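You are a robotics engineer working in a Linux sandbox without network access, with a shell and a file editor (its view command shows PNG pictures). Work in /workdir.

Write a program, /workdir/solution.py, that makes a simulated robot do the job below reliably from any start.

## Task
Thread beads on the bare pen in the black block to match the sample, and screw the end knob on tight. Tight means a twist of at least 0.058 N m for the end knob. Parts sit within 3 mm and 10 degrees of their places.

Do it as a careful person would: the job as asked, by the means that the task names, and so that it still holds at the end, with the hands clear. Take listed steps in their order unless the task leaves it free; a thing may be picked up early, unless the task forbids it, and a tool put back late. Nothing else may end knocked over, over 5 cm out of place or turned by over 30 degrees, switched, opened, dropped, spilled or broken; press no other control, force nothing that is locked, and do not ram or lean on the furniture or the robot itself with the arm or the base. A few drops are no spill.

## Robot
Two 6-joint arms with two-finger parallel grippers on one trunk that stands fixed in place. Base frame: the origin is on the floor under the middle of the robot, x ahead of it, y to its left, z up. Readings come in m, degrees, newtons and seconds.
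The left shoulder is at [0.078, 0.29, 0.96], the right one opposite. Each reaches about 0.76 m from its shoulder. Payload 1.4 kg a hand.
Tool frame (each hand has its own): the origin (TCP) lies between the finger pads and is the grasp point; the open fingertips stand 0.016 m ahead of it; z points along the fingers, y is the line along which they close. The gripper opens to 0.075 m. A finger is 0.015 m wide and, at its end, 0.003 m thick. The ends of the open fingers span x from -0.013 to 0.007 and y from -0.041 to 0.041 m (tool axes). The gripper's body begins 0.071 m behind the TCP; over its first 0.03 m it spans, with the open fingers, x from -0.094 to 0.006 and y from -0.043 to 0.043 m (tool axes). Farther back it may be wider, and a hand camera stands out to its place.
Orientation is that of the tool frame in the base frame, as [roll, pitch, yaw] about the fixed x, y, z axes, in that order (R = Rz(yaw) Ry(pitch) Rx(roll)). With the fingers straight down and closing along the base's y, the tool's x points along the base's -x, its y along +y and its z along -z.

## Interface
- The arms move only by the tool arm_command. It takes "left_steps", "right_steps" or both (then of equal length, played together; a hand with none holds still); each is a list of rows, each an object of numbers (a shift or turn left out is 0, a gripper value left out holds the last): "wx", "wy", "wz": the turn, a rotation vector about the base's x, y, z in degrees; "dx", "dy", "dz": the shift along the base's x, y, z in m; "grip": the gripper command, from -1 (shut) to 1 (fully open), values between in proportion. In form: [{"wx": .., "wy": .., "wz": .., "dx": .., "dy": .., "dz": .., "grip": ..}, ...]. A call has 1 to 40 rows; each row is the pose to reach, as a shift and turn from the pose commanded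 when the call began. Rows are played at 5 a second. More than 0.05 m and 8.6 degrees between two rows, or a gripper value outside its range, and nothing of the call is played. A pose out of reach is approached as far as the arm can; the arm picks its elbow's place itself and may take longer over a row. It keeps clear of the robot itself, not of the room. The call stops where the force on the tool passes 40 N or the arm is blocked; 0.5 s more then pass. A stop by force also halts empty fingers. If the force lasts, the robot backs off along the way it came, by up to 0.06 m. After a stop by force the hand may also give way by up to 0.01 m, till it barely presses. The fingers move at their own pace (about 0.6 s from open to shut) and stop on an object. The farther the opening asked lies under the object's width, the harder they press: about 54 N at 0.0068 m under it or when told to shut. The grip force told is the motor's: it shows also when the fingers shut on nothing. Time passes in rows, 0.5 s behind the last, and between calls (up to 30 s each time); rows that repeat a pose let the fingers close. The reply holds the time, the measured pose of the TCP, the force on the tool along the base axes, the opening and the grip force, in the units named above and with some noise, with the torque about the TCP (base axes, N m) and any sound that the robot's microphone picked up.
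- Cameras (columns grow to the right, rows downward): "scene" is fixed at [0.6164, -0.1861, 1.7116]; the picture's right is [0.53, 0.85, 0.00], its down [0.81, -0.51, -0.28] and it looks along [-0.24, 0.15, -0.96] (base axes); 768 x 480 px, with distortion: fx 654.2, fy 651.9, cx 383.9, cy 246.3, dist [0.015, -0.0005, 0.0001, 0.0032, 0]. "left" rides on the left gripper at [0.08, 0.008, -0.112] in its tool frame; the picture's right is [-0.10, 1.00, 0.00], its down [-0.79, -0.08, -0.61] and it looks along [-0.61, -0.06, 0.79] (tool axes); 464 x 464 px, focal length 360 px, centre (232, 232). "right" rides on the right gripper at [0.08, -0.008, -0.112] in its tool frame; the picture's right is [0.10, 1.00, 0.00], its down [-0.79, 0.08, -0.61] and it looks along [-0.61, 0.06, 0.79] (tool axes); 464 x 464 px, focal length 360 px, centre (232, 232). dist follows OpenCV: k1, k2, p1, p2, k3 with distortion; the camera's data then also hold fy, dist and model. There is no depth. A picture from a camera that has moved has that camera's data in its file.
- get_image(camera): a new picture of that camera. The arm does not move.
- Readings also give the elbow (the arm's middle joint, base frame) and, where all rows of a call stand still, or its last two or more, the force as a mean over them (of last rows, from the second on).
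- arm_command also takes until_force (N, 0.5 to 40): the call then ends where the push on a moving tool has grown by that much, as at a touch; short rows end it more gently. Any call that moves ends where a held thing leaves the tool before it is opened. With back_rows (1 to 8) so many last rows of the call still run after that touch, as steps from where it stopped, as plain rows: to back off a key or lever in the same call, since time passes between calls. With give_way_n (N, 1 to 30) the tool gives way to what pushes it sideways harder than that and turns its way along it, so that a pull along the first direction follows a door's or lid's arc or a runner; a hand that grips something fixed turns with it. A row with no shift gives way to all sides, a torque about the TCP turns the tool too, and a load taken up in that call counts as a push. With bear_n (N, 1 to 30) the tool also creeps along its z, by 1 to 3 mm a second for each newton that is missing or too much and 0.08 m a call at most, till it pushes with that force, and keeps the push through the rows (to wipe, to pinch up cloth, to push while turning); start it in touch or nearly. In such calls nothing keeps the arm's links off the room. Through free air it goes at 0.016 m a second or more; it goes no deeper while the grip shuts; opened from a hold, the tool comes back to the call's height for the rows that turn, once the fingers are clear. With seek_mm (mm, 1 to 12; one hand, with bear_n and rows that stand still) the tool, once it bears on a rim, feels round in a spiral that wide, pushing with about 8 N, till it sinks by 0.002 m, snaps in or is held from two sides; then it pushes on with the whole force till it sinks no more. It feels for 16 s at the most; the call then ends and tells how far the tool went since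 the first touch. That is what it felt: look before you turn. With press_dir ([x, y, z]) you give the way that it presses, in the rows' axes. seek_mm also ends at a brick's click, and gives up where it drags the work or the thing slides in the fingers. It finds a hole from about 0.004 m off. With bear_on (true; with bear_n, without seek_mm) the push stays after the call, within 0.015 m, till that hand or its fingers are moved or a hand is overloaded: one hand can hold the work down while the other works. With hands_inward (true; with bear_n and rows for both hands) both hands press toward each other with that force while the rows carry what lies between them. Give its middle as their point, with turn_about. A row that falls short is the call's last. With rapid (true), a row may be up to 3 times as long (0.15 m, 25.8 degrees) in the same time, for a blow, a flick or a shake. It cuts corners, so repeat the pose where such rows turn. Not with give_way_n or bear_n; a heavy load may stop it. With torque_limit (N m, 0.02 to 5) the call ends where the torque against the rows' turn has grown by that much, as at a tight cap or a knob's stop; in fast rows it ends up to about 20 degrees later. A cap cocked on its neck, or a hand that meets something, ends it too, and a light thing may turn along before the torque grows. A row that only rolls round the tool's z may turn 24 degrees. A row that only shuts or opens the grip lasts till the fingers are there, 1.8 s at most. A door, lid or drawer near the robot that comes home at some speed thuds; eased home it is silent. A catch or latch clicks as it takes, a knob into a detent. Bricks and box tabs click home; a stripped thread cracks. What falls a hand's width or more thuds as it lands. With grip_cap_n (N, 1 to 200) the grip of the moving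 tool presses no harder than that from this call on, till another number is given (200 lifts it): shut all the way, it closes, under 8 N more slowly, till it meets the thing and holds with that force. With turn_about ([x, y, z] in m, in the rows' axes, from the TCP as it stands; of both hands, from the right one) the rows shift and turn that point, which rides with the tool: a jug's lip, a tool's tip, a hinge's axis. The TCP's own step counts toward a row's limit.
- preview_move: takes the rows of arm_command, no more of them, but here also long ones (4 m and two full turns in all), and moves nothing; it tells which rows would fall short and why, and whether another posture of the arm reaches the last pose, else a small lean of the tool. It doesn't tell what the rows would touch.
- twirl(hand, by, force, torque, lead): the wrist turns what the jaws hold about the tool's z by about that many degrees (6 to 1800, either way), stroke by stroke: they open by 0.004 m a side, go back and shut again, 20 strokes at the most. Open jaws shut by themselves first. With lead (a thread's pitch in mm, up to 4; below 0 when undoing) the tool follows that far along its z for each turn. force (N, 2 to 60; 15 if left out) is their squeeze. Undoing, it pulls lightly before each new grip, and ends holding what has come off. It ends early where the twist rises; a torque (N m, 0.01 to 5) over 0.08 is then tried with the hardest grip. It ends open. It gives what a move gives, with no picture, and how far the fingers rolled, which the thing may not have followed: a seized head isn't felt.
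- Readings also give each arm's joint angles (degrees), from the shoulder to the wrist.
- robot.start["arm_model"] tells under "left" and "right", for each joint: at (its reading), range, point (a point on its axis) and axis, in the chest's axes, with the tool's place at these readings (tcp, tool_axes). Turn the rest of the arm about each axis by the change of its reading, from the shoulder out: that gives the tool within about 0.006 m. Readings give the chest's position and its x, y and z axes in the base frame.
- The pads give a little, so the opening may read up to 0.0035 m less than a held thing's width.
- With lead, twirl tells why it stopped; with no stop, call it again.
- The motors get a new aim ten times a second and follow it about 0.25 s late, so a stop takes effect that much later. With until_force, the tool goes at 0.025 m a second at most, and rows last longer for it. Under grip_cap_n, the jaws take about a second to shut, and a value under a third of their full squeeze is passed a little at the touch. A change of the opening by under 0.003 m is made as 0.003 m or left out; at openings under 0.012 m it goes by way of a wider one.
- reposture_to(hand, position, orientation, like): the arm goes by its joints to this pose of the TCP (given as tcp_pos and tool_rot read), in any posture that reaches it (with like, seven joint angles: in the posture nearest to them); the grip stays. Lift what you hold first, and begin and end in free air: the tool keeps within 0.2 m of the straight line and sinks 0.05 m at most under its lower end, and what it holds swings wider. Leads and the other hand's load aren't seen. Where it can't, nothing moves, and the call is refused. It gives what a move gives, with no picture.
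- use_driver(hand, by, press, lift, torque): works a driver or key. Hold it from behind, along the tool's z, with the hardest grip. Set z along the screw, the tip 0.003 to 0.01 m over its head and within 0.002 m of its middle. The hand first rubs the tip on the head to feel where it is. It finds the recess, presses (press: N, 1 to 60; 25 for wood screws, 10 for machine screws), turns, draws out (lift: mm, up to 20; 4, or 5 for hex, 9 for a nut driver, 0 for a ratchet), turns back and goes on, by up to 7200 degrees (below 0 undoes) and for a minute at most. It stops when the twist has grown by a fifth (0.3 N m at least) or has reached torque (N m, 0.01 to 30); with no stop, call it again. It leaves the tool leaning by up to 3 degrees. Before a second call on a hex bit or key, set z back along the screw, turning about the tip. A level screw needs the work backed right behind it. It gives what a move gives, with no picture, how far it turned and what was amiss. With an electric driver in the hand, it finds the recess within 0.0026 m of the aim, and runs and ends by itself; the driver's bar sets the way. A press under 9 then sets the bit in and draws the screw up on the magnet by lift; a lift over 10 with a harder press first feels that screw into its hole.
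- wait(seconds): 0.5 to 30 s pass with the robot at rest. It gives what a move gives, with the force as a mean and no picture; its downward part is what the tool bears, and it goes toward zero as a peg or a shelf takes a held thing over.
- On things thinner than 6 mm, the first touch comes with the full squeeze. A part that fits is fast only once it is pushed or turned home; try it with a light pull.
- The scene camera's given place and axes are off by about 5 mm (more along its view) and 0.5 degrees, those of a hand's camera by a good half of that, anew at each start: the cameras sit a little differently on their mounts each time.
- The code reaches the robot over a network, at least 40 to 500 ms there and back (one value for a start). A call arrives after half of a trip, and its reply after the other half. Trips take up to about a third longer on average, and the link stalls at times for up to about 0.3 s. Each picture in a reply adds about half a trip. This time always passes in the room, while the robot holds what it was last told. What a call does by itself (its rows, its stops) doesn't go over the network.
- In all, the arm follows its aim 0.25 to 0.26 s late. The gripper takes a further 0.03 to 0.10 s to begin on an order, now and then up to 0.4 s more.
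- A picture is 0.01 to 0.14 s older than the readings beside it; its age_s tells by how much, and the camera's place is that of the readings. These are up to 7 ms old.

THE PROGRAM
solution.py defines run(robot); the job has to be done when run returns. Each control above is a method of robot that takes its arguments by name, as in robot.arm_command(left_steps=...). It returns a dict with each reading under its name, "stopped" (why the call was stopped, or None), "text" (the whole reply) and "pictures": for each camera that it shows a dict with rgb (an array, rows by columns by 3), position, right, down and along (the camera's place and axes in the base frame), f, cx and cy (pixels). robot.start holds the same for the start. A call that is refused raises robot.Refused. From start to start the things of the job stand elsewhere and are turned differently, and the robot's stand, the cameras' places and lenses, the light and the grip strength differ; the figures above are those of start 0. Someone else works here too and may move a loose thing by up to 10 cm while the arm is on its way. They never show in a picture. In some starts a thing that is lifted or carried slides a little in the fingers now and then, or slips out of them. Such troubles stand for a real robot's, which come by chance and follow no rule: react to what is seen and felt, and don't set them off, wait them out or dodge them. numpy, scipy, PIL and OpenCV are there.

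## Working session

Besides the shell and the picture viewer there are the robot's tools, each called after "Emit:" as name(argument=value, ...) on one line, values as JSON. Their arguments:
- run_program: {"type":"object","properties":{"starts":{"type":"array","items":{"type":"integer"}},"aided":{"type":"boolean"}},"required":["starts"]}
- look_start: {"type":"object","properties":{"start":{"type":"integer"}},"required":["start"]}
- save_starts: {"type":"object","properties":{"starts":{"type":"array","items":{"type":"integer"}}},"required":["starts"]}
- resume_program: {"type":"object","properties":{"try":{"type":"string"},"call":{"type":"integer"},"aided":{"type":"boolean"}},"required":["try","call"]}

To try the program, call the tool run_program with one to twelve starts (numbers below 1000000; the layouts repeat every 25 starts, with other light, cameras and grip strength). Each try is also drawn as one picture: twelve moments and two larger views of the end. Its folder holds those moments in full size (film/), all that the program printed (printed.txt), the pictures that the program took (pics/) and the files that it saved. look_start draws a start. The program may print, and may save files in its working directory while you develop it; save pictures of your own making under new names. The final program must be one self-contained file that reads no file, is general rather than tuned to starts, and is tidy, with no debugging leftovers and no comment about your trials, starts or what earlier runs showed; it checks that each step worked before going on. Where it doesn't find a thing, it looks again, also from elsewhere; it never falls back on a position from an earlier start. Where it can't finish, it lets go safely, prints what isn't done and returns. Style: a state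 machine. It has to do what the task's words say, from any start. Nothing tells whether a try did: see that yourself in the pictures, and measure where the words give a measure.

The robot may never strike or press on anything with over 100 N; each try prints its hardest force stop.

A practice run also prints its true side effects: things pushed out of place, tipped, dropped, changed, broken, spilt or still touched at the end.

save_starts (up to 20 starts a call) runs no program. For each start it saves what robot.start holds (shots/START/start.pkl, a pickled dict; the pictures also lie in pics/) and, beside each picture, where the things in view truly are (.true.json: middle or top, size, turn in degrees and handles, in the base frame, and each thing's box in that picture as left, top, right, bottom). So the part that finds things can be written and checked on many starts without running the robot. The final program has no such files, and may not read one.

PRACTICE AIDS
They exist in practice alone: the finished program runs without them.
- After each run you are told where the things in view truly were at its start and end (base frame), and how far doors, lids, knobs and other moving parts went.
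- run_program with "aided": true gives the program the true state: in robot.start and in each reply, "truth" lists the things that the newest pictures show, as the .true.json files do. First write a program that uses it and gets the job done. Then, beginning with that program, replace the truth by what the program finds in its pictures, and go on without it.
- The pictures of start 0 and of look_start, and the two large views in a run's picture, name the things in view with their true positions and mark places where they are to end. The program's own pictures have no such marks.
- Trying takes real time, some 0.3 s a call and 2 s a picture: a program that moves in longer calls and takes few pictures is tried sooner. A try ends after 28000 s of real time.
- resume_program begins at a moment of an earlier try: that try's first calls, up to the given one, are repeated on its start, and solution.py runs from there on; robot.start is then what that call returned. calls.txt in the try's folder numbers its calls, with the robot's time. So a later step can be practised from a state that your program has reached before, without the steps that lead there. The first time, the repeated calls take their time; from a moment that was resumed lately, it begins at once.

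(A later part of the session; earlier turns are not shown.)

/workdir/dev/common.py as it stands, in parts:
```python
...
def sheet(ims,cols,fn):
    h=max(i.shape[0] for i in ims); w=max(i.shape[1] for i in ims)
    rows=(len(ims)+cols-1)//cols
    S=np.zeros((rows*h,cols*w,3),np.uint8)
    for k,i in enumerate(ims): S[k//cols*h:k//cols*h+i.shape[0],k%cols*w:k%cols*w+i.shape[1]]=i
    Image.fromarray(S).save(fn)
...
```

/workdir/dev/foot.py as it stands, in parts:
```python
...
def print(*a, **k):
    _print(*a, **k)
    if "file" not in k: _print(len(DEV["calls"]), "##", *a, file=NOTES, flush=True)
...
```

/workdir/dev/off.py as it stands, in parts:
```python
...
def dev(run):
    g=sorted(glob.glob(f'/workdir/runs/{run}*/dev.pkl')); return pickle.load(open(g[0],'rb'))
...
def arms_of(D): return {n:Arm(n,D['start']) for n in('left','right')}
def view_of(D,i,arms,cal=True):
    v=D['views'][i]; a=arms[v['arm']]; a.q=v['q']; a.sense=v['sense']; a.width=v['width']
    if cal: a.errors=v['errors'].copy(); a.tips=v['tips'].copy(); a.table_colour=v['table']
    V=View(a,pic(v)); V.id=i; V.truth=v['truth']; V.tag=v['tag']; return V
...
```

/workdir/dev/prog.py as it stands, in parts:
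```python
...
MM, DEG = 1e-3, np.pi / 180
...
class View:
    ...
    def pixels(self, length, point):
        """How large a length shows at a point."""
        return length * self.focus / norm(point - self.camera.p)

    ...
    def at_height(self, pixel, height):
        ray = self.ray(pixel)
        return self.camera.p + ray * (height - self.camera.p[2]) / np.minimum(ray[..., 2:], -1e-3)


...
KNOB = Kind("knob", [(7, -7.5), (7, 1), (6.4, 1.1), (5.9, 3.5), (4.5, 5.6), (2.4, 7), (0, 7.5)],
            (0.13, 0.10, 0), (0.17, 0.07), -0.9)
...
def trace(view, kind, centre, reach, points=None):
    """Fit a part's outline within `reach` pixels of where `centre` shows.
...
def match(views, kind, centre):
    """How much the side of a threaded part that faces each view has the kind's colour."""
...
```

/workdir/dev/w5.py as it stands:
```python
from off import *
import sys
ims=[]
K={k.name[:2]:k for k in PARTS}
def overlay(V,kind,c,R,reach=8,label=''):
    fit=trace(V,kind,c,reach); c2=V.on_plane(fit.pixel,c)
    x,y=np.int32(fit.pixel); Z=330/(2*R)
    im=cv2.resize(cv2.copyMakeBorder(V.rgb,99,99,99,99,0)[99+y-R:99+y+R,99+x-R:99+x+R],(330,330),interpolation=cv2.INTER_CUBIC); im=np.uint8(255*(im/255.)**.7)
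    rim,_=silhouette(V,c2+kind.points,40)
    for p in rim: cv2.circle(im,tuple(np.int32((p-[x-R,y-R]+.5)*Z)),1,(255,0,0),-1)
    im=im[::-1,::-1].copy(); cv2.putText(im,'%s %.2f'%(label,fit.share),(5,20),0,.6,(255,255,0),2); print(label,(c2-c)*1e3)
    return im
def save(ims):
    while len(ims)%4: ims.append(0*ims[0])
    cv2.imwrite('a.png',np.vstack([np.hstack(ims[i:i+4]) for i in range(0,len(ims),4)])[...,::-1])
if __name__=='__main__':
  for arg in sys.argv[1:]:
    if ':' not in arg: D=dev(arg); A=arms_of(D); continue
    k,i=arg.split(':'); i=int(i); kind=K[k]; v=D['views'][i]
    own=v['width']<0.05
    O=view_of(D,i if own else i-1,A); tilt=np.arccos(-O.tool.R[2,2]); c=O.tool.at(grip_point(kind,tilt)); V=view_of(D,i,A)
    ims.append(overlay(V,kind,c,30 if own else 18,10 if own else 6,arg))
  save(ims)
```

Emit:
run_program(starts=[106,102,108], aided=true)

```text
start 106: the program ran to its end; ended at 1480 s after 531 calls; force stops 0; side effects: none; picture: runs/029_start106/film.png
truly, at the start (base frame, m): gold spacer bead middle [0.436, 0.107, 0.744], turned 61.0 degrees; purple round bead middle [0.338, 0.128, 0.747], turned 28.0 degrees; white faceted bead middle [0.359, 0.07, 0.745], turned 133.0 degrees; pink melon bead middle [0.411, -0.137, 0.748], turned 125.0 degrees; teal round bead middle [0.314, -0.113, 0.747], turned 179.0 degrees; gold spacer bead middle [0.544, -0.015, 0.744], turned -180.0 degrees; end knob middle [0.353, -0.007, 0.748], turned -10.0 degrees; bare pen middle [0.511, 0.06, 0.822], turned -90.0 degrees; pin board middle [0.479, 0.19, 0.747], turned -90.0 degrees; pen block middle [0.511, 0.06, 0.764], turned -90.0 degrees; pin board middle [0.479, -0.07, 0.747], turned -90.0 degrees; blue faceted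 bead middle [0.505, -0.07, 0.755], turned -90.0 degrees; sample stand middle [0.525, 0.276, 0.823], turned -95.0 degrees; yellow round bead middle [0.557, 0.19, 0.757], turned -90.0 degrees; sliding lid middle [0.466, 0.462, 0.749], turned 0.0 degrees
truly, at the end (base frame, m): gold spacer bead middle [0.511, 0.059, 0.824], turned 30.0 degrees; purple round bead middle [0.512, 0.059, 0.835], turned 4.0 degrees; white faceted bead middle [0.512, 0.059, 0.847], turned 112.0 degrees; pink melon bead middle [0.513, 0.059, 0.86], turned 123.0 degrees; teal round bead middle [0.513, 0.059, 0.876], turned -176.0 degrees; gold spacer bead middle [0.513, 0.059, 0.887], turned 155.0 degrees; end knob middle [0.508, 0.074, 0.796], turned 17.0 degrees
sample: gold, purple, white, pink, teal, gold, knob
the gold is on the rod
the purple is on the rod
the white is on the rod
the pink is on the rod
the teal is on the rod
the gold is on the rod
align: the knob did not go onto the rod
  !! 324 None ['heard: thud']
the knob is on the rod
screw: the fingers do not hold the knob
choose: no knob is in view and within reach
choose: no knob is in view and within reach
choose: no knob is in view and within reach
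choose: no knob is in view and within reach
choose: no knob is in view and within reach
choose: no knob is in view and within reach
choose: no knob is in view and within reach
not done: knob, tightening
calls 531 views 196 real 407 cpu 39

start 102: the program ran to its end; ended at 2015 s after 738 calls; force stops 0; side effects: none; picture: runs/029_start102/film.png
truly, at the start (base frame, m): gold spacer bead middle [0.271, -0.001, 0.744], turned 160.0 degrees; purple round bead middle [0.276, 0.064, 0.747], turned 37.0 degrees; white faceted bead middle [0.346, -0.12, 0.745], turned 10.0 degrees; pink melon bead middle [0.291, -0.22, 0.748], turned 38.0 degrees; teal round bead middle [0.376, -0.075, 0.747], turned -141.0 degrees; gold spacer bead middle [0.603, -0.096, 0.744], turned -130.0 degrees; end knob middle [0.434, 0.038, 0.748], turned -144.0 degrees; bare pen middle [0.461, -0.04, 0.822], turned -90.0 degrees; pin board middle [0.429, -0.17, 0.747], turned -90.0 degrees; blue faceted bead middle [0.455, -0.17, 0.755], turned -90.0 degrees; pin board middle [0.429, 0.09, 0.747], turned -90.0 degrees; pen block middle [0.461, -0.04, 0.764], turned -90.0 degrees; yellow round bead middle [0.507, 0.09, 0.757], turned -90.0 degrees; sample stand middle [0.566, 0.192, 0.823], turned -55.0 degrees; sliding lid middle [0.416, 0.362, 0.749], turned 0.0 degrees
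truly, at the end (base frame, m): gold spacer bead middle [0.456, -0.04, 0.887], turned 139.0 degrees; purple round bead middle [0.455, -0.039, 0.835], turned 13.0 degrees; white faceted bead middle [0.455, -0.039, 0.847], turned -15.0 degrees; pink melon bead middle [0.456, -0.04, 0.86], turned 21.0 degrees; teal round bead middle [0.456, -0.04, 0.876], turned -147.0 degrees; gold spacer bead middle [0.455, -0.039, 0.824], turned -115.0 degrees; end knob middle [0.455, -0.039, 0.898], turned 6.0 degrees
sample: gold, purple, white, pink, teal, gold, knob
the gold is on the rod
the purple is on the rod
the white is on the rod
the pink is on the rod
the teal is on the rod
pick: the right arm stopped: it fell short
recover: the right arm stopped: it fell short
the gold is on the rod
pick: the knob is no longer where it was
the knob is on the rod
done: the beads match the sample and the knob is tight
calls 738 views 175 real 794 cpu 32

start 108: the program ran to its end; ended at 720 s after 259 calls; force stops 0; side effects: none; picture: runs/029_start108/film.png
truly, at the start (base frame, m): gold spacer bead middle [0.33, -0.266, 0.744], turned -60.0 degrees; purple round bead middle [0.361, -0.303, 0.747], turned 173.0 degrees; white faceted bead middle [0.262, -0.255, 0.745], turned -122.0 degrees; pink melon bead middle [0.336, -0.146, 0.748], turned 110.0 degrees; teal round bead middle [0.2, -0.429, 0.747], turned 66.0 degrees; gold spacer bead middle [0.412, -0.032, 0.744], turned -76.0 degrees; end knob middle [0.286, -0.177, 0.748], turned -48.0 degrees; blue faceted bead middle [0.343, -0.371, 0.755], turned -135.0 degrees; bare pen middle [0.439, -0.284, 0.822], turned -135.0 degrees; pin board middle [0.324, -0.353, 0.747], turned -135.0 degrees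; pen block middle [0.439, -0.284, 0.764], turned -135.0 degrees; pin board middle [0.508, -0.169, 0.747], turned -135.0 degrees; yellow round bead middle [0.564, -0.224, 0.757], turned -135.0 degrees
truly, at the end (base frame, m): gold spacer bead middle [0.33, -0.266, 0.744], turned -60.0 degrees; purple round bead middle [0.439, -0.282, 0.835], turned -116.0 degrees; white faceted bead middle [0.328, -0.081, 0.745], turned -17.0 degrees; pink melon bead middle [0.336, -0.146, 0.748], turned 110.0 degrees; teal round bead middle [0.2, -0.429, 0.747], turned 66.0 degrees; gold spacer bead middle [0.439, -0.282, 0.824], turned -40.0 degrees; end knob middle [0.286, -0.177, 0.748], turned -48.0 degrees; pin board middle [0.324, -0.353, 0.747], turned -135.0 degrees; blue faceted bead middle [0.343, -0.371, 0.755], turned -135.0 degrees; bare pen middle [0.439, -0.282, 0.822], turned -135.0 degrees; pen block middle [0.439, -0.284, 0.764], turned -135.0 degrees
sample: gold, purple, white, pink, teal, gold, knob
the gold is on the rod
the purple is on the rod
align: the white did not go onto the rod
align: the white did not go onto the rod
align: the white did not go onto the rod
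search: the left arm has no free way
search: the left arm has no free way
search: the left arm has no free way
search: the left arm has no free way
search: the left arm has no free way
search: the left arm has no free way
search: the left arm has no free way
finish: the left arm has no free way
not done: white, pink, teal, gold, knob, tightening
calls 259 views 78 real 209 cpu 11
```

```bash
cd /workdir/runs; grep -n "" 029_start102/notes.txt | sed -n '/teal is on/,$p' | cut -d: -f2- | grep -v "land" | cut -c1-110 | awk '/stroke [0-9]/{s=s" "$5; next} /grip|end /{ if (n++>6 && n<56) next} {print} END{print s}' | head -70
```

```text
208 ## the teal is on the rod
208   chose [269.   -0.7 744. ] right 10.000000000000002 35.0
212   sight 79 [269.9   3.1 742.1] [  1.6   5.  -56. ]
215   sight 80 [270.5   3.8 742.5] [ 1.1  1.1 -7.4]
223   sight 81 [270.    4.6 742.4] [-1.6 -0.2 -2.1]
231   sight 82 [269.1   6.5 740.6] [-0.8  2.4 -3.1]
233 ## pick: the right arm stopped: it fell short
237 ## recover: the right arm stopped: it fell short
265   chose [268.8  -0.9 744. ] left -10.000000000000002 35.0
268   sight 93 [268.9   1.1 744.7] [  2.3  -0.1 -52.5]
271   sight 94 [268.4   0.3 744.1] [ 0.6 -2.2 -8.4]
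273   sight 95 [268.7  -0.3 743.7] [ 0.5 -1.  -0.4]
275   thread -19.999999999999996 -138.45024949887846 0.7555055151608685
280   seated 96 teal [-3.1 -1.5  0.9] 0.91
280    96 part [-0.1 -0.  -0.2] 0.86 rod -3.8 0.129
280   seated 97 teal [-3.4  0.7 -1.6] 0.81
280    97 part [-1.3  0.3  0.6] 0.58 rod 3.4 0.130
280   miss 5.79 [-2.8 -2.9  5.1]
289   seated 98 teal [-3.4 -1.7  1.5] 0.97
289    98 part [-0.1 -0.   0. ] 0.83 rod -4.1 0.118
289   seated 99 teal [-3.6  0.8 -0.7] 0.94
289    99 part [-0.9  0.2  0.7] 0.67 rod 3.5 0.121
289   miss 0.85 [-3.2 -2.5  5.5]
296   seated 100 teal [-3.3 -1.7 -0.6] 0.67
296    100 part [-0.1 -0.1 -0.1] 0.84 rod -3.9 0.123
296   seated 101 teal [-2.7  0.6 -1.5] 0.82
296    101 part [-0.8  0.2  0.7] 0.58 rod 2.9 0.127
296   miss 1.00 [-2.7 -2.8  3.4]
305   seated 102 teal [-3.1 -1.6  0.7] 0.96
305    102 part [-0.2 -0.1 -0.4] 0.86 rod -3.6 0.112
305   seated 103 teal [-2.8  0.6 -1.5] 0.83
305    103 part [-0.8  0.2  0.5] 0.67 rod 2.6 0.125
305   miss 0.62 [-2.4 -2.7  5.1]
309   seated 104 teal [-3.2 -1.7  0.9] 0.94
309    104 part [ 0.2  0.1 -0.4] 0.91 rod -3.8 0.124
309   seated 105 teal [-2.6  0.5 -1.5] 0.84
309    105 part [-0.3  0.1  0.3] 0.66 rod 2.5 0.117
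309   miss 0.50 [-2.9 -3.   5.3]
312   seated 106 teal [-3.6 -1.8  0.6] 0.97
312    106 part [-0.1 -0.1 -0.2] 0.59 rod -4.2 0.055
312   seated 107 teal [-2.9  0.6 -1.5] 0.82
312    107 part [ 0.2 -0.   0.6] 0.58 rod 3.2 0.047
312   sunk [ -0.7   1.1 -12.2] [  0.2  -0.3 -11.7]
316   seated 108 gold [-2.6  0.6 -0.8] 0.94
316 ## the gold is on the rod
316   chose [432.6  37.7 747.5] right -40.0 35.0
320   sight 109 [435.9  37.4 745.9] [  3.8   0.5 -58.2]
322 ## pick: the knob is no longer where it was
350   chose [432.8  37.7 747.5] left 40.0 35.0
353   sight 121 [432.1  38.4 748. ] [ -0.6   0.1 -53.8]
355   sight 122 [432.7  38.8 747.2] [  2.8  -0.  -17.2]
358   sight 123 [433.4  37.3 746.7] [ 0.2 -1.6 -1. ]
360   thread -19.999999999999996 -138.45024949887846 0.7555055151608685
365   seated 124 gold [-3.3 -1.6  0.7] 0.95
365    124 part [-0.3 -0.2  0.2] 0.66 rod -3.8 0.117
365   seated 125 gold [-3.5  0.7 -0.1] 0.98
365    125 part [-1.2  0.3  1.8] 0.61 rod 3.0 0.114
365   miss 5.21 [-2.4 -2.8  8. ]
374   seated 126 gold [-3.4 -1.7  1. ] 0.93
374    126 part [-0.2 -0.1  0.3] 0.66 rod -3.6 0.123
374   seated 127 gold [-3.4  0.7 -0.7] 0.95
374    127 part [-1.4  0.3  1.4] 0.61 rod 3.0 0.123
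374   miss 1.18 [-2.3 -3.1  8.2]
382   seated 128 gold [-3.6 -1.9  1.1] 0.88
382    128 part [-0.3 -0.1  0.6] 0.61 rod -3.9 0.130
382   seated 129 gold [-3.1  0.6 -0.6] 0.96
382    129 part [-0.6  0.1  1.5] 0.62 rod 2.8 0.128
382   miss 0.59 [-2.7 -2.6  8. ]
385   seated 130 gold [-2.7 -1.4  0.7] 0.99
385    130 part [-0.1 -0.   0.4] 0.69 rod -4.8 0.086
```

```bash
cd /workdir/runs; sed -n '/teal is on/,/choose:/p' 029_start106/notes.txt | sed -n '/gold is on/,$p' | cut -c1-110; sed -n '/purple is on/,/search:/p' 029_start108/notes.txt | grep -v land | cut -c1-100
```

```text
254 ## the gold is on the rod
254   chose [338.2  -2.7 747.5] left 0.0 35.0
258   sight 98 [339.4  -2.1 747.4] [  3.   -1.6 -54.2]
259     land [ 2.7 -0.1 -1. ] [ 3.  -0.4  0. ]
260   sight 99 [340.   -2.4 746.9] [  3.3  -0.4 -16.5]
261     land [ 0.8 -1.2  0.8] [ 0.5 -0.9  0. ]
262   sight 100 [341.   -2.5 746. ] [ 1.8 -1.3 -0.1]
263     land [-1.1  1.8 -0.3] [-1.   1.7  0. ]
264     land [ 0.3 -0.7 -1. ] [ 0.6 -1.1  0. ]
265     land [ 0.4 -0.8  0.1] [ 0.3 -0.8  0. ]
266   sight 101 [340.9  -2.7 746.2] [ 0.2 -0.9  0.4]
268   thread -30.000000000000004 -133.2910260438458 0.7771432149656452
271     land [ 0.1 -0.3 -0.2] [ 0.1 -0.3  0. ]
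273   seated 102 gold [-0.9 -0.5 -2.1] 0.75
273    102 part [0.5 0.3 1.5] 0.70 rod -0.9 0.118
273   seated 103 gold [-3.3  0.9  0.7] 0.93
273    103 part [-0.6  0.2  0.7] 0.52 rod 3.6 0.116
273   miss 2.28 [-2.6  1.6  4. ]
274     land [ 0.4 -1.  -0.8] [ 0.4 -1.   0. ]
275     land [-0.1  0.7 -0.6] [-0.   0.7  0. ]
276     land [-0.2  0.3 -0. ] [-0.2  0.3  0. ]
278   seated 104 gold [-0.5 -0.3 -1.9] 0.76
278    104 part [ 0.7  0.4 -5.8] 0.61 rod -0.5 0.108
278   seated 105 gold [-3.4  0.9  0.9] 0.93
278    105 part [-1.   0.3  0.5] 0.56 rod 3.9 0.131
278   miss 0.97 [-2.5  1.8 11.4]
279     land [ 0.2  1.  -0.1] [0.2 1.  0. ]
280     land [ 0.4 -1.3  1. ] [ 0.3 -1.3  0. ]
281     land [0.3 0.1 0. ] [0.3 0.1 0. ]
283   seated 106 gold [-0.8 -0.4 -2.3] 0.75
283    106 part [-0.4 -0.2 -3.6] 0.59 rod -0.7 0.105
283   seated 107 gold [-3.4  0.9  0.7] 0.93
283    107 part [-0.8  0.2  0.7] 0.62 rod 3.9 0.087
283   miss 1.76 [-2.2  3.4  8.8]
284     land [-0.  -0.1  0.1] [-0.  -0.1  0. ]
286   seated 108 gold [-0.6 -0.3 -2.3] 0.76
286    108 part [-0.5 -0.2 -3.7] 0.59 rod -0.5 0.097
286   seated 109 gold [-3.4  0.9  0.6] 0.93
286    109 part [-1.   0.3  0.5] 0.56 rod 3.6 0.097
286   miss 0.52 [-1.7  3.3  8.9]
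289   seated 110 gold [-0.5 -0.3 -2.1] 0.77
289    110 part [0.6 0.3 1.5] 0.70 rod -2.6 0.028
289   seated 111 gold [-3.3  0.9 -0.8] 0.74
289    111 part [-1.   0.3  0.8] 0.44 rod 3.7 0.088
289   sunk [-0.8  0.3 -3.1] [0.5 4.8 2. ]
289 ## align: the knob did not go onto the rod
293   thread -40.00000000000001 -138.2910260438458 1.0184165687056737
297     land [-0.4 -0.5 -0.6] [-0.4 -0.5  0. ]
299   seated 112 gold [-1.1 -0.4 -2.1] 0.76
299    112 part [-0.3 -0.1  1.5] 0.62 rod -1.3 0.112
299   seated 113 gold [-3.4  1.2  1.3] 0.92
299    113 part [-0.6  0.2  0.3] 0.52 rod 3.7 0.121
299   miss 4.15 [-2.5  4.2  3.8]
300     land [ 0.5  0.3 -0.4] [0.5 0.2 0. ]
301     land [ 0.6 -0.9  0.7] [ 0.6 -0.9  0. ]
302     land [ 0.2 -0.1 -0.5] [ 0.2 -0.1  0. ]
304   seated 114 gold [-1.  -0.3 -2. ] 0.77
304    114 part [-0.3 -0.1 -5.1] 0.67 rod -0.2 0.087
304   seated 115 gold [-3.6  1.3  1.1] 0.91
304    115 part [-0.9  0.3  0.2] 0.50 rod 3.9 0.111
304   miss 1.49 [-1.8  5.5 10.6]
305     land [ 0.1 -0.3  0.2] [ 0.1 -0.3  0. ]
307   seated 116 gold [-0.9 -0.3 -2. ] 0.76
307    116 part [-0.2 -0.1 -4.9] 0.66 rod -0.7 0.105
307   seated 117 gold [-3.7  1.4  1. ] 0.92
307    117 part [-1.1  0.4 -0. ] 0.62 rod 4.0 0.092
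307   miss 1.24 [-2.1  4.5 10.4]
308     land [-0.5  0.4 -0.6] [-0.4  0.4  0. ]
309     land [ 0.6 -0.3  0.9] [ 0.5 -0.3  0. ]
310     land [-0.5  0.   0.7] [-0.6  0.1  0. ]
311     land [-0.1 -0.3 -0.1] [-0.1 -0.3  0. ]
313   seated 118 gold [-0.9 -0.3 -2. ] 0.77
313    118 part [-0.3 -0.1 -3.3] 0.62 rod -1.1 0.118
313   seated 119 gold [-3.4  1.3  0.8] 0.93
313    119 part [-0.6  0.2  0.3] 0.62 rod 3.6 0.085
313   miss 0.79 [-2.3  4.1  8.8]
314     land [-0.   0.4  0.1] [-0.   0.4  0. ]
315     land [ 0.7 -0.   0. ] [ 0.7 -0.   0. ]
316     land [-0.7  0.  -0.6] [-0.7  0.   0. ]
317     land [0.2 0.1 0.2] [0.2 0.1 0. ]
319   seated 120 gold [-0.9 -0.3 -2.2] 0.76
319    120 part [-0.3 -0.1 -4.9] 0.66 rod -1.1 0.112
319   seated 121 gold [-3.4  1.3  0.9] 0.93
319    121 part [-0.6  0.2 -0.1] 0.50 rod 3.4 0.084
319   miss 0.22 [-2.2  3.9 10.2]
322   seated 122 gold [-0.9 -0.3 -2. ] 0.77
322    122 part [-0.2 -0.1 -3.1] 0.61 rod -0.1 0.020
322   seated 123 gold [-3.1  1.1 -0.7] 0.77
322    123 part [-0.4  0.1  0.9] 0.45 rod 3.4 0.094
322   sunk [-0.4  0.5 -4.5] [-1.2 -0.1 -2.9]
324 ##   !! 324 None ['heard: thud']
325 ## the knob is on the rod
327   stroke left 40.0 [ 35. -35.]
330   seated 124 gold [-0.1  1.  -0. ] 0.80
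333     land [-0.3  0.  -1.4] [-0.2 -0.   0. ]
334   grip [0.  0.1 0.3] 0.0 33.1
334 ## screw: the fingers do not hold the knob
363 ## choose: no knob is in view and within reach
129 ## the purple is on the rod
129   chose [ 266.3 -257.   745. ] right -80.0 35.0
133   sight 48 [ 265.3 -259.5  744.8] [  1.3  -2.6 -52.9]
136   sight 49 [ 264.7 -259.3  745.5] [  0.1   0.5 -10. ]
138   sight 50 [ 265.1 -259.6  745.3] [ 0.1 -0.5 -1.1]
140   thread 70.0 133.89712716223912 2.4404577469206252
146    51 part [ 0.2 -0.1  0.7] 0.27 rod -0.5 0.133
146    52 part [ 2.9  1.6 -3.6] 0.56 rod -0.5 0.097
146   miss 5.19 [-1.2 -5.9  5. ]
154    53 part [ 0.4 -0.1  1. ] 0.23 rod -0.7 0.134
154    54 part [ 3.1  1.6 -3.5] 0.55 rod 0.1 0.088
154   miss 0.76 [-1.  -5.4  5. ]
163    55 part [ 0.2 -0.1  0.9] 0.27 rod -0.5 0.137
163    56 part [ 3.4  1.8 -3.7] 0.56 rod 0.5 0.103
163   miss 0.38 [-1.  -5.3  5. ]
166    57 part [ 0.4 -0.1  0.5] 0.25 rod -1.1 0.120
166    58 part [ 3.9  2.  -2.5] 0.62 rod 2.0 0.103
166   sunk [ 0.3  1.1 -2.9] [-0.4  0.2 -2.9]
166 ## align: the white did not go onto the rod
170   thread 70.0 138.8971271622391 2.636554195572108
176    59 part [ 0.3 -0.1  0.7] 0.27 rod -0.6 0.135
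176    60 part [ 2.5  1.1 -3.1] 0.59 rod -0.5 0.083
176   miss 8.03 [-1.4 -6.5  5. ]
179    61 part [ 0.2 -0.1  0.6] 0.27 rod -0.4 0.134
179    62 part [ 2.5  1.1 -3.3] 0.59 rod -0.6 0.070
179   miss 0.23 [-1.5 -6.7  5. ]
182    63 part [ 0.4 -0.1  0.8] 0.25 rod 0.2 0.074
182    64 part [ 2.5  1.  -3.2] 0.64 rod -0.1 0.064
182   sunk [ -1.7   0.2 -12. ] [ -1.7  -2.7 -12. ]
182 ## align: the white did not go onto the rod
186   thread 70.0 143.8971271622391 2.8011963399684436
192    65 part [ 0.2 -0.1  1. ] 0.30 rod 0.1 0.128
192    66 part [ 2.3  0.7 -2.6] 0.61 rod -0.3 0.042
192   miss 4.87 [-1.1 -3.4  5. ]
201    67 part [ 0.6 -0.1  0.7] 0.25 rod 0.2 0.132
201    68 part [ 2.3  0.8 -2.4] 0.61 rod 0.5 0.034
201   miss 2.57 [-1.  -1.3  5. ]
204    69 part [ 0.2 -0.1  0.7] 0.27 rod 0.3 0.135
204    70 part [ 2.5  0.8 -2.4] 0.59 rod 0.9 0.038
204   miss 0.44 [-0.8 -1.4  5. ]
207    71 part [ 0.4 -0.1  0.6] 0.25 rod 0.2 0.122
207    72 part [ 2.2  0.7 -1.4] 0.62 rod 1.5 0.073
207   sunk [ 0.2  1.6 -3. ] [ 0.1  0.7 -3. ]
207 ## align: the white did not go onto the rod
232 ## search: the left arm has no free way
```

```bash
cd /workdir/runs; sed -n '/^385 .*130 part/,$p' 029_start102/notes.txt | grep -v "land" | cut -c1-110 | awk '/stroke [0-9]/{s=s" "$5"/"$6; next} /grip|end /{ if (n++>5 && n<58) next} {print} END{print s}'; cd ../dev; python w5.py 029_start106 kn:102 kn:104 kn:105 kn:110 029_start102 kn:124 kn:125 029_start108 wh:51 wh:52 wh:58 wh:64 wh:66 wh:72 >/dev/null
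```

```text
385    130 part [-0.1 -0.   0.4] 0.69 rod -4.8 0.086
385   seated 131 gold [-2.3  0.5 -0.8] 0.81
385    131 part [-0.7  0.1  1.4] 0.58 rod 1.9 0.035
385   sunk [ 1.  -0.3 -5.4] [ 0.7  2.6 -5.3]
388 ## the knob is on the rod
390   stroke right 40.0 [ 35. -35.]
393   seated 132 gold [-1.9  0.7 -1.3] 0.90
397   grip [-0.5 -0.  -0.6] 13.299999999999999 14.5
400   end  [ 2.2 -2.5 -0.6] 12.5
405   grip [ 0.5 -0.8  0.3] 12.9 15.3
408   end  [ 1.2 -1.3  0.1] 12.5
413   grip [ 0.4 -0.2  0.2] 13.299999999999999 15.2
416   end  [ 1.7 -1.7  0.1] 12.5
636   end  [ 0.9 -0.8  0.2] 12.5
642   grip [-1.5  0.4 -0.7] 12.9 15.2
645   end  [ 0.6 -0.3 -1. ] 12.5
651   grip [-0.3  0.5  0.4] 12.9 14.7
654   end  [ 0.6 -0.2  0.1] 12.5
660   grip [-0.6  0.1 -1.1] 13.299999999999999 14.9
663   end  [-1.6 -1.1 -1.9] 12.5
669   grip [-0.7  0.8  0.2] 12.9 14.6
672   end  [ 1.5 -0.6  0. ] 12.5
678   grip [-1.1  0.7 -0.4] 13.299999999999999 14.8
681   end  [ 2.3 -0.7 -0.6] 12.5
687   grip [-0.5  0.5  0.1] 12.9 15.0
690   end  [ 1.6 -0.4 -0.1] 12.5
696   grip [-0.6 -0.1  0.2] 12.9 14.8
699   end  [ 1.6 -0.8 -0.2] 12.5
705   grip [-0.7 -0.  -0.2] 13.299999999999999 15.0
708   end  [ 0.9 -1.7 -0.4] 12.5
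714   grip [-0.2  0.3 -0.6] 13.299999999999999 14.8
717   end  [ 1.5 -1.6 -0.4] 12.5
723   grip [-1.2  0.6 -0.7] 13.299999999999999 15.1
726   end  [-1.5  0.2 -0.9] 12.5
736   seated 173 gold [-0.8  1.2 -2.8] 0.67
736   seated 173 purple [-0.5  0.8 -2.2] 0.91
736   seated 173 white [-0.4  0.6 -2.2] 0.88
736   seated 173 pink [-0.4  0.7 -1.8] 0.99
736   seated 173 teal [-0.3  0.4 -1.6] 0.84
736   seated 173 gold [-0.2  0.3 -1.1] 0.79
736   seated 173 knob [ 0.2 -0.3 -0.8] 0.96
738 ## done: the beads match the sample and the knob is tight
738 ## calls 738 views 175 real 794 cpu 32
 0.0/0.46 1.0/0.46 -2.0/0.44 0.0/0.47 -1.0/0.48 -1.0/0.46 -1.0/0.46 0.0/0.45 -1.0/0.48 -1.0/0.47 0.0/0.47 -1.0/0.46 -1.0/0.48 -1.0/0.45 -2.0/0.48 -1.0/0.47 -1.0/0.48 0.0/0.45 -2.0/0.44 -1.0/0.46 -2.0/0.46 -1.0/0.45 -1.0/0.46 -1.0/0.47 -1.0/0.45 -1.0/0.45 -1.0/0.46 -1.0/0.46 -1.0/0.47 -1.0/0.48 -1.0/0.46 -1.0/0.48 -2.0/0.47 -2.0/0.47 -1.0/0.48 -3.0/0.45 -3.0/0.46 -3.0/0.47 -14.0/0.54
```

View /workdir/dev/a.png

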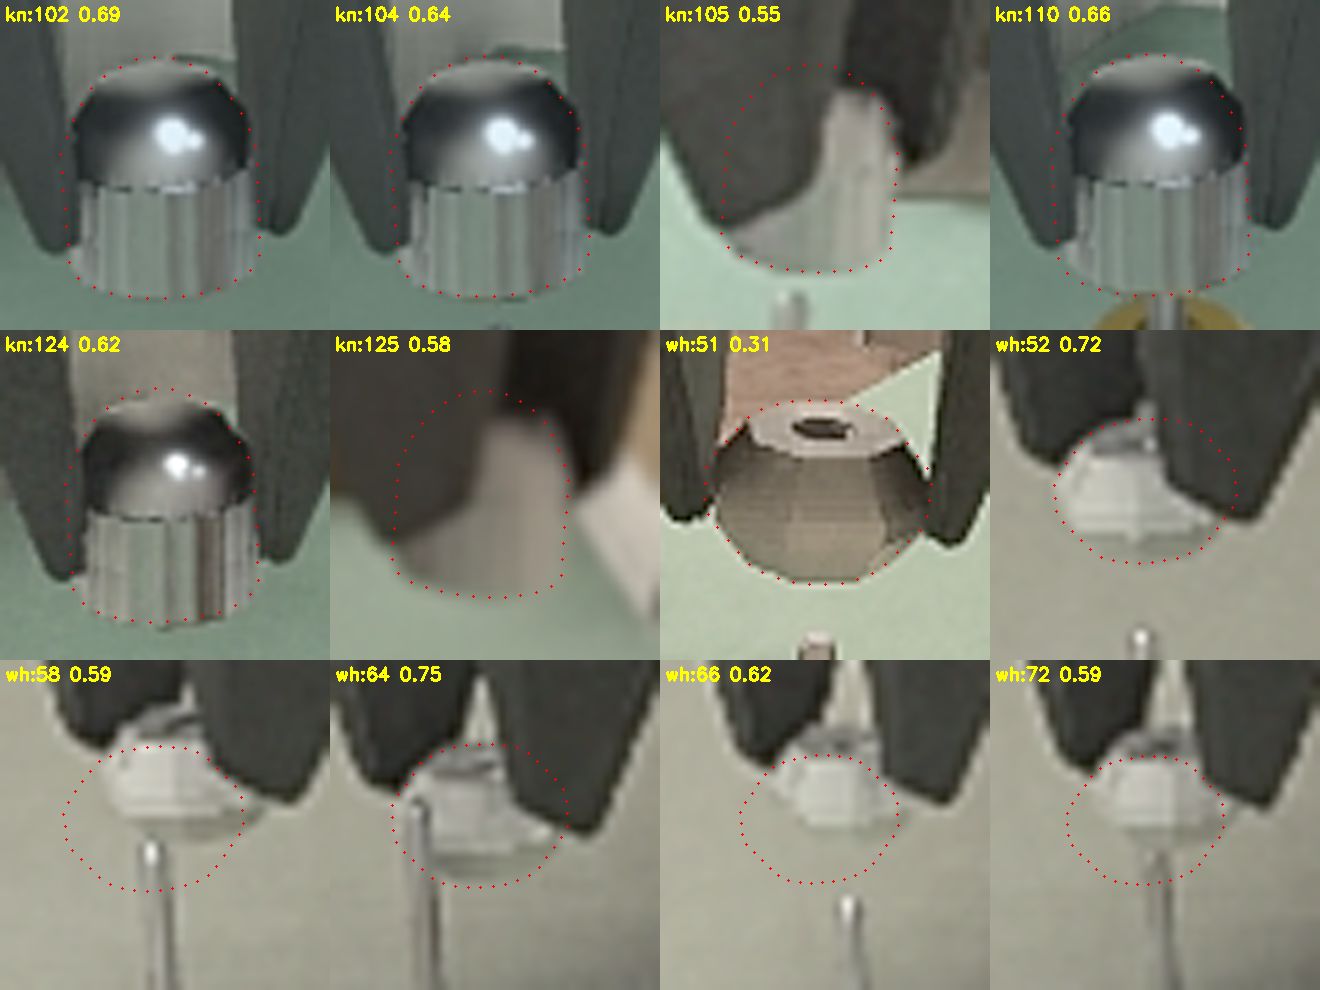

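```bash
cd /workdir/dev; cat w4.py | head -20; python - <<'EOF'
from off import *
D=dev('029_start102'); A=arms_of(D)
for i in range(211,238):
    fn,k,r=D['calls'][i]
    if fn!='arm_command': print(i+1,fn); continue
    print(i+1,list(k)[0],len(list(k.values())[0]),r['right_tcp_pos'],np.array(r['right_joint angles']),r['right_contact_force'],[l for l in r['text'].split('\n') if 'allow' in l and 'right' in l][:0])
ims=[]
for i in (80,82,109,110):
    V=view_of(D,i,A); ims.append(V.rgb[::-1,::-1])
sheet([cv2.resize(i,(330,330)) for i in ims],4,'a.png')
V=view_of(D,110,A); c=np.array([435.9,37.4,745.9])*MM
for reach in (6,4):
    f=trace(V,KNOB,c,V.pixels(reach*MM,c)); p=V.at_height(f.pixel,.7475); f2=trace(V,KNOB,p,3); print(f,f2,p,match([V],KNOB,V.at_height(f2.pixel,.7475)))
EOF
```

```text
from off import *
import sys
D=dev(sys.argv[1]); A=arms_of(D); lo,hi=int(sys.argv[2]),int(sys.argv[3])
for n,a in A.items():
    v=[v for v in D['views'] if v['arm']==n and v['call']<=hi][-1]; a.errors=v['errors']
for n,(fn,k,r) in enumerate(D['calls'][:hi]):
    if fn!='get_image':
        for name,arm in A.items():
            arm.update(r)
            if n>=lo and name+'_steps' in k:
                w=k[name+'_steps'][-1]
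                print(n,name[0],len(k[name+'_steps']),'cmd',np.array([w['dx'],w['dy'],w['dz']])*1e3,'corner',arm.pose.at(CORNER)*1e3,r[name+'_contact_force'],arm.width)
    elif n>=lo: print(n,fn)
212 get_image
213 right_steps 13 [0.2689, -0.0088, 0.7607] [ 51.7  25.    0.  136.3 -13.4  81.6 -10.6] [-3.0, -1.9, 1.9] []
214 right_steps 11 [0.2721, -0.0068, 0.7589] [ 51.5  25.8   0.  135.4 -13.3  81.5 -10.6] [-1.1, 0.4, -1.2] []
215 get_image
216 right_steps 11 [0.2733, -0.0051, 0.7539] [ 51.5  27.1   0.  135.4 -15.1  81.5 -10.6] [-2.6, -3.7, 3.5] []
217 right_steps 12 [0.2726, -0.0072, 0.7537] [ 51.2  27.    0.  135.6 -14.7  81.1 -10.7] [-5.1, -4.6, 7.7] []
218 right_steps 12 [0.2721, -0.0067, 0.7537] [ 51.4  27.    0.  135.5 -14.6  81.2 -10.7] [-3.2, -5.6, 8.4] []
219 right_steps 12 [0.2731, -0.0049, 0.7535] [ 51.4  27.2   0.  135.5 -15.4  81.3 -10.7] [-4.2, -5.0, 9.1] []
220 right_steps 12 [0.2735, -0.0053, 0.7534] [ 51.2  27.3   0.  135.3 -15.1  81.  -10.7] [-4.8, -5.8, 9.7] []
221 right_steps 12 [0.2734, -0.0061, 0.7535] [ 51.2  27.2   0.  135.3 -14.8  81.1 -10.7] [-5.4, -5.8, 10.5] []
222 right_steps 12 [0.2744, -0.0045, 0.7537] [ 51.2  27.4   0.  135.2 -15.3  80.9 -10.7] [-6.3, -6.2, 10.3] []
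223 get_image
224 right_steps 12 [0.2716, -0.0059, 0.7533] [ 51.4  27.1   0.  135.8 -15.3  81.  -10.6] [-7.1, -9.2, 16.9] []
225 right_steps 12 [0.2729, -0.0052, 0.7534] [ 51.3  27.3   0.  135.2 -14.7  81.  -10.6] [-7.2, -9.3, 17.4] []
226 right_steps 12 [0.2732, -0.0059, 0.7531] [ 51.3  27.3   0.  135.4 -15.   81.1 -10.5] [-6.2, -9.0, 17.2] []
227 right_steps 12 [0.2733, -0.0058, 0.7531] [ 51.3  27.3   0.  135.5 -15.2  81.1 -10.6] [-7.8, -10.3, 18.7] []
228 right_steps 12 [0.2731, -0.0057, 0.753] [ 51.3  27.3   0.  135.5 -15.2  81.2 -10.4] [-7.0, -10.4, 19.8] []
229 right_steps 12 [0.2726, -0.005, 0.7531] [ 51.5  27.3   0.  135.4 -15.   81.3 -10.4] [-8.2, -13.1, 22.4] []
230 right_steps 12 [0.2727, -0.0052, 0.753] [ 51.4  27.3   0.  135.4 -15.1  81.2 -10.4] [-8.0, -11.2, 23.2] []
231 get_image
232 right_steps 12 [0.2723, -0.0049, 0.7529] [ 51.6  27.3   0.  135.3 -15.   81.5 -10.2] [-7.1, -15.4, 26.9] []
233 right_steps 12 [0.2722, -0.0046, 0.7529] [ 51.7  27.4   0.  134.8 -14.1  81.6 -10.2] [-10.2, -17.7, 30.5] []
234 left_steps 3 [0.2722, -0.0046, 0.7529] [ 51.7  27.4   0.  134.8 -14.1  81.6 -10.2] [-8.6, -16.4, 30.1] []
235 reposture_to
236 right_steps 3 [0.2722, -0.0046, 0.7529] [ 51.7  27.4   0.  134.8 -14.   81.6 -10.2] [-10.1, -16.8, 30.0] []
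237 right_steps 24 [0.2738, -0.0015, 0.9393] [ 51.7   2.6   0.  114.4  31.3  81.4 -10.5] [-0.5, -0.7, -1.7] []
238 left_steps 3 [0.2738, -0.0014, 0.9394] [ 51.7   2.6   0.  114.4  31.3  81.4 -10.5] [-0.7, 0.6, -1.9] []
Fit(pixel=array([225.29, 156.98]), share=np.float64(0.390625), score=np.float64(0.18097004350945214)) Fit(pixel=array([220.03, 156.85]), share=np.float64(0.203125), score=np.float64(0.07226796623190442)) [0.42 0.03 0.75] 0.011854498731616526
Fit(pixel=array([229.24, 173.44]), share=np.float64(0.296875), score=np.float64(0.1601272503111236)) Fit(pixel=array([229.03, 173.46]), share=np.float64(0.359375), score=np.float64(0.1840623816586448)) [0.43 0.04 0.75] 0.36656597656406137
```

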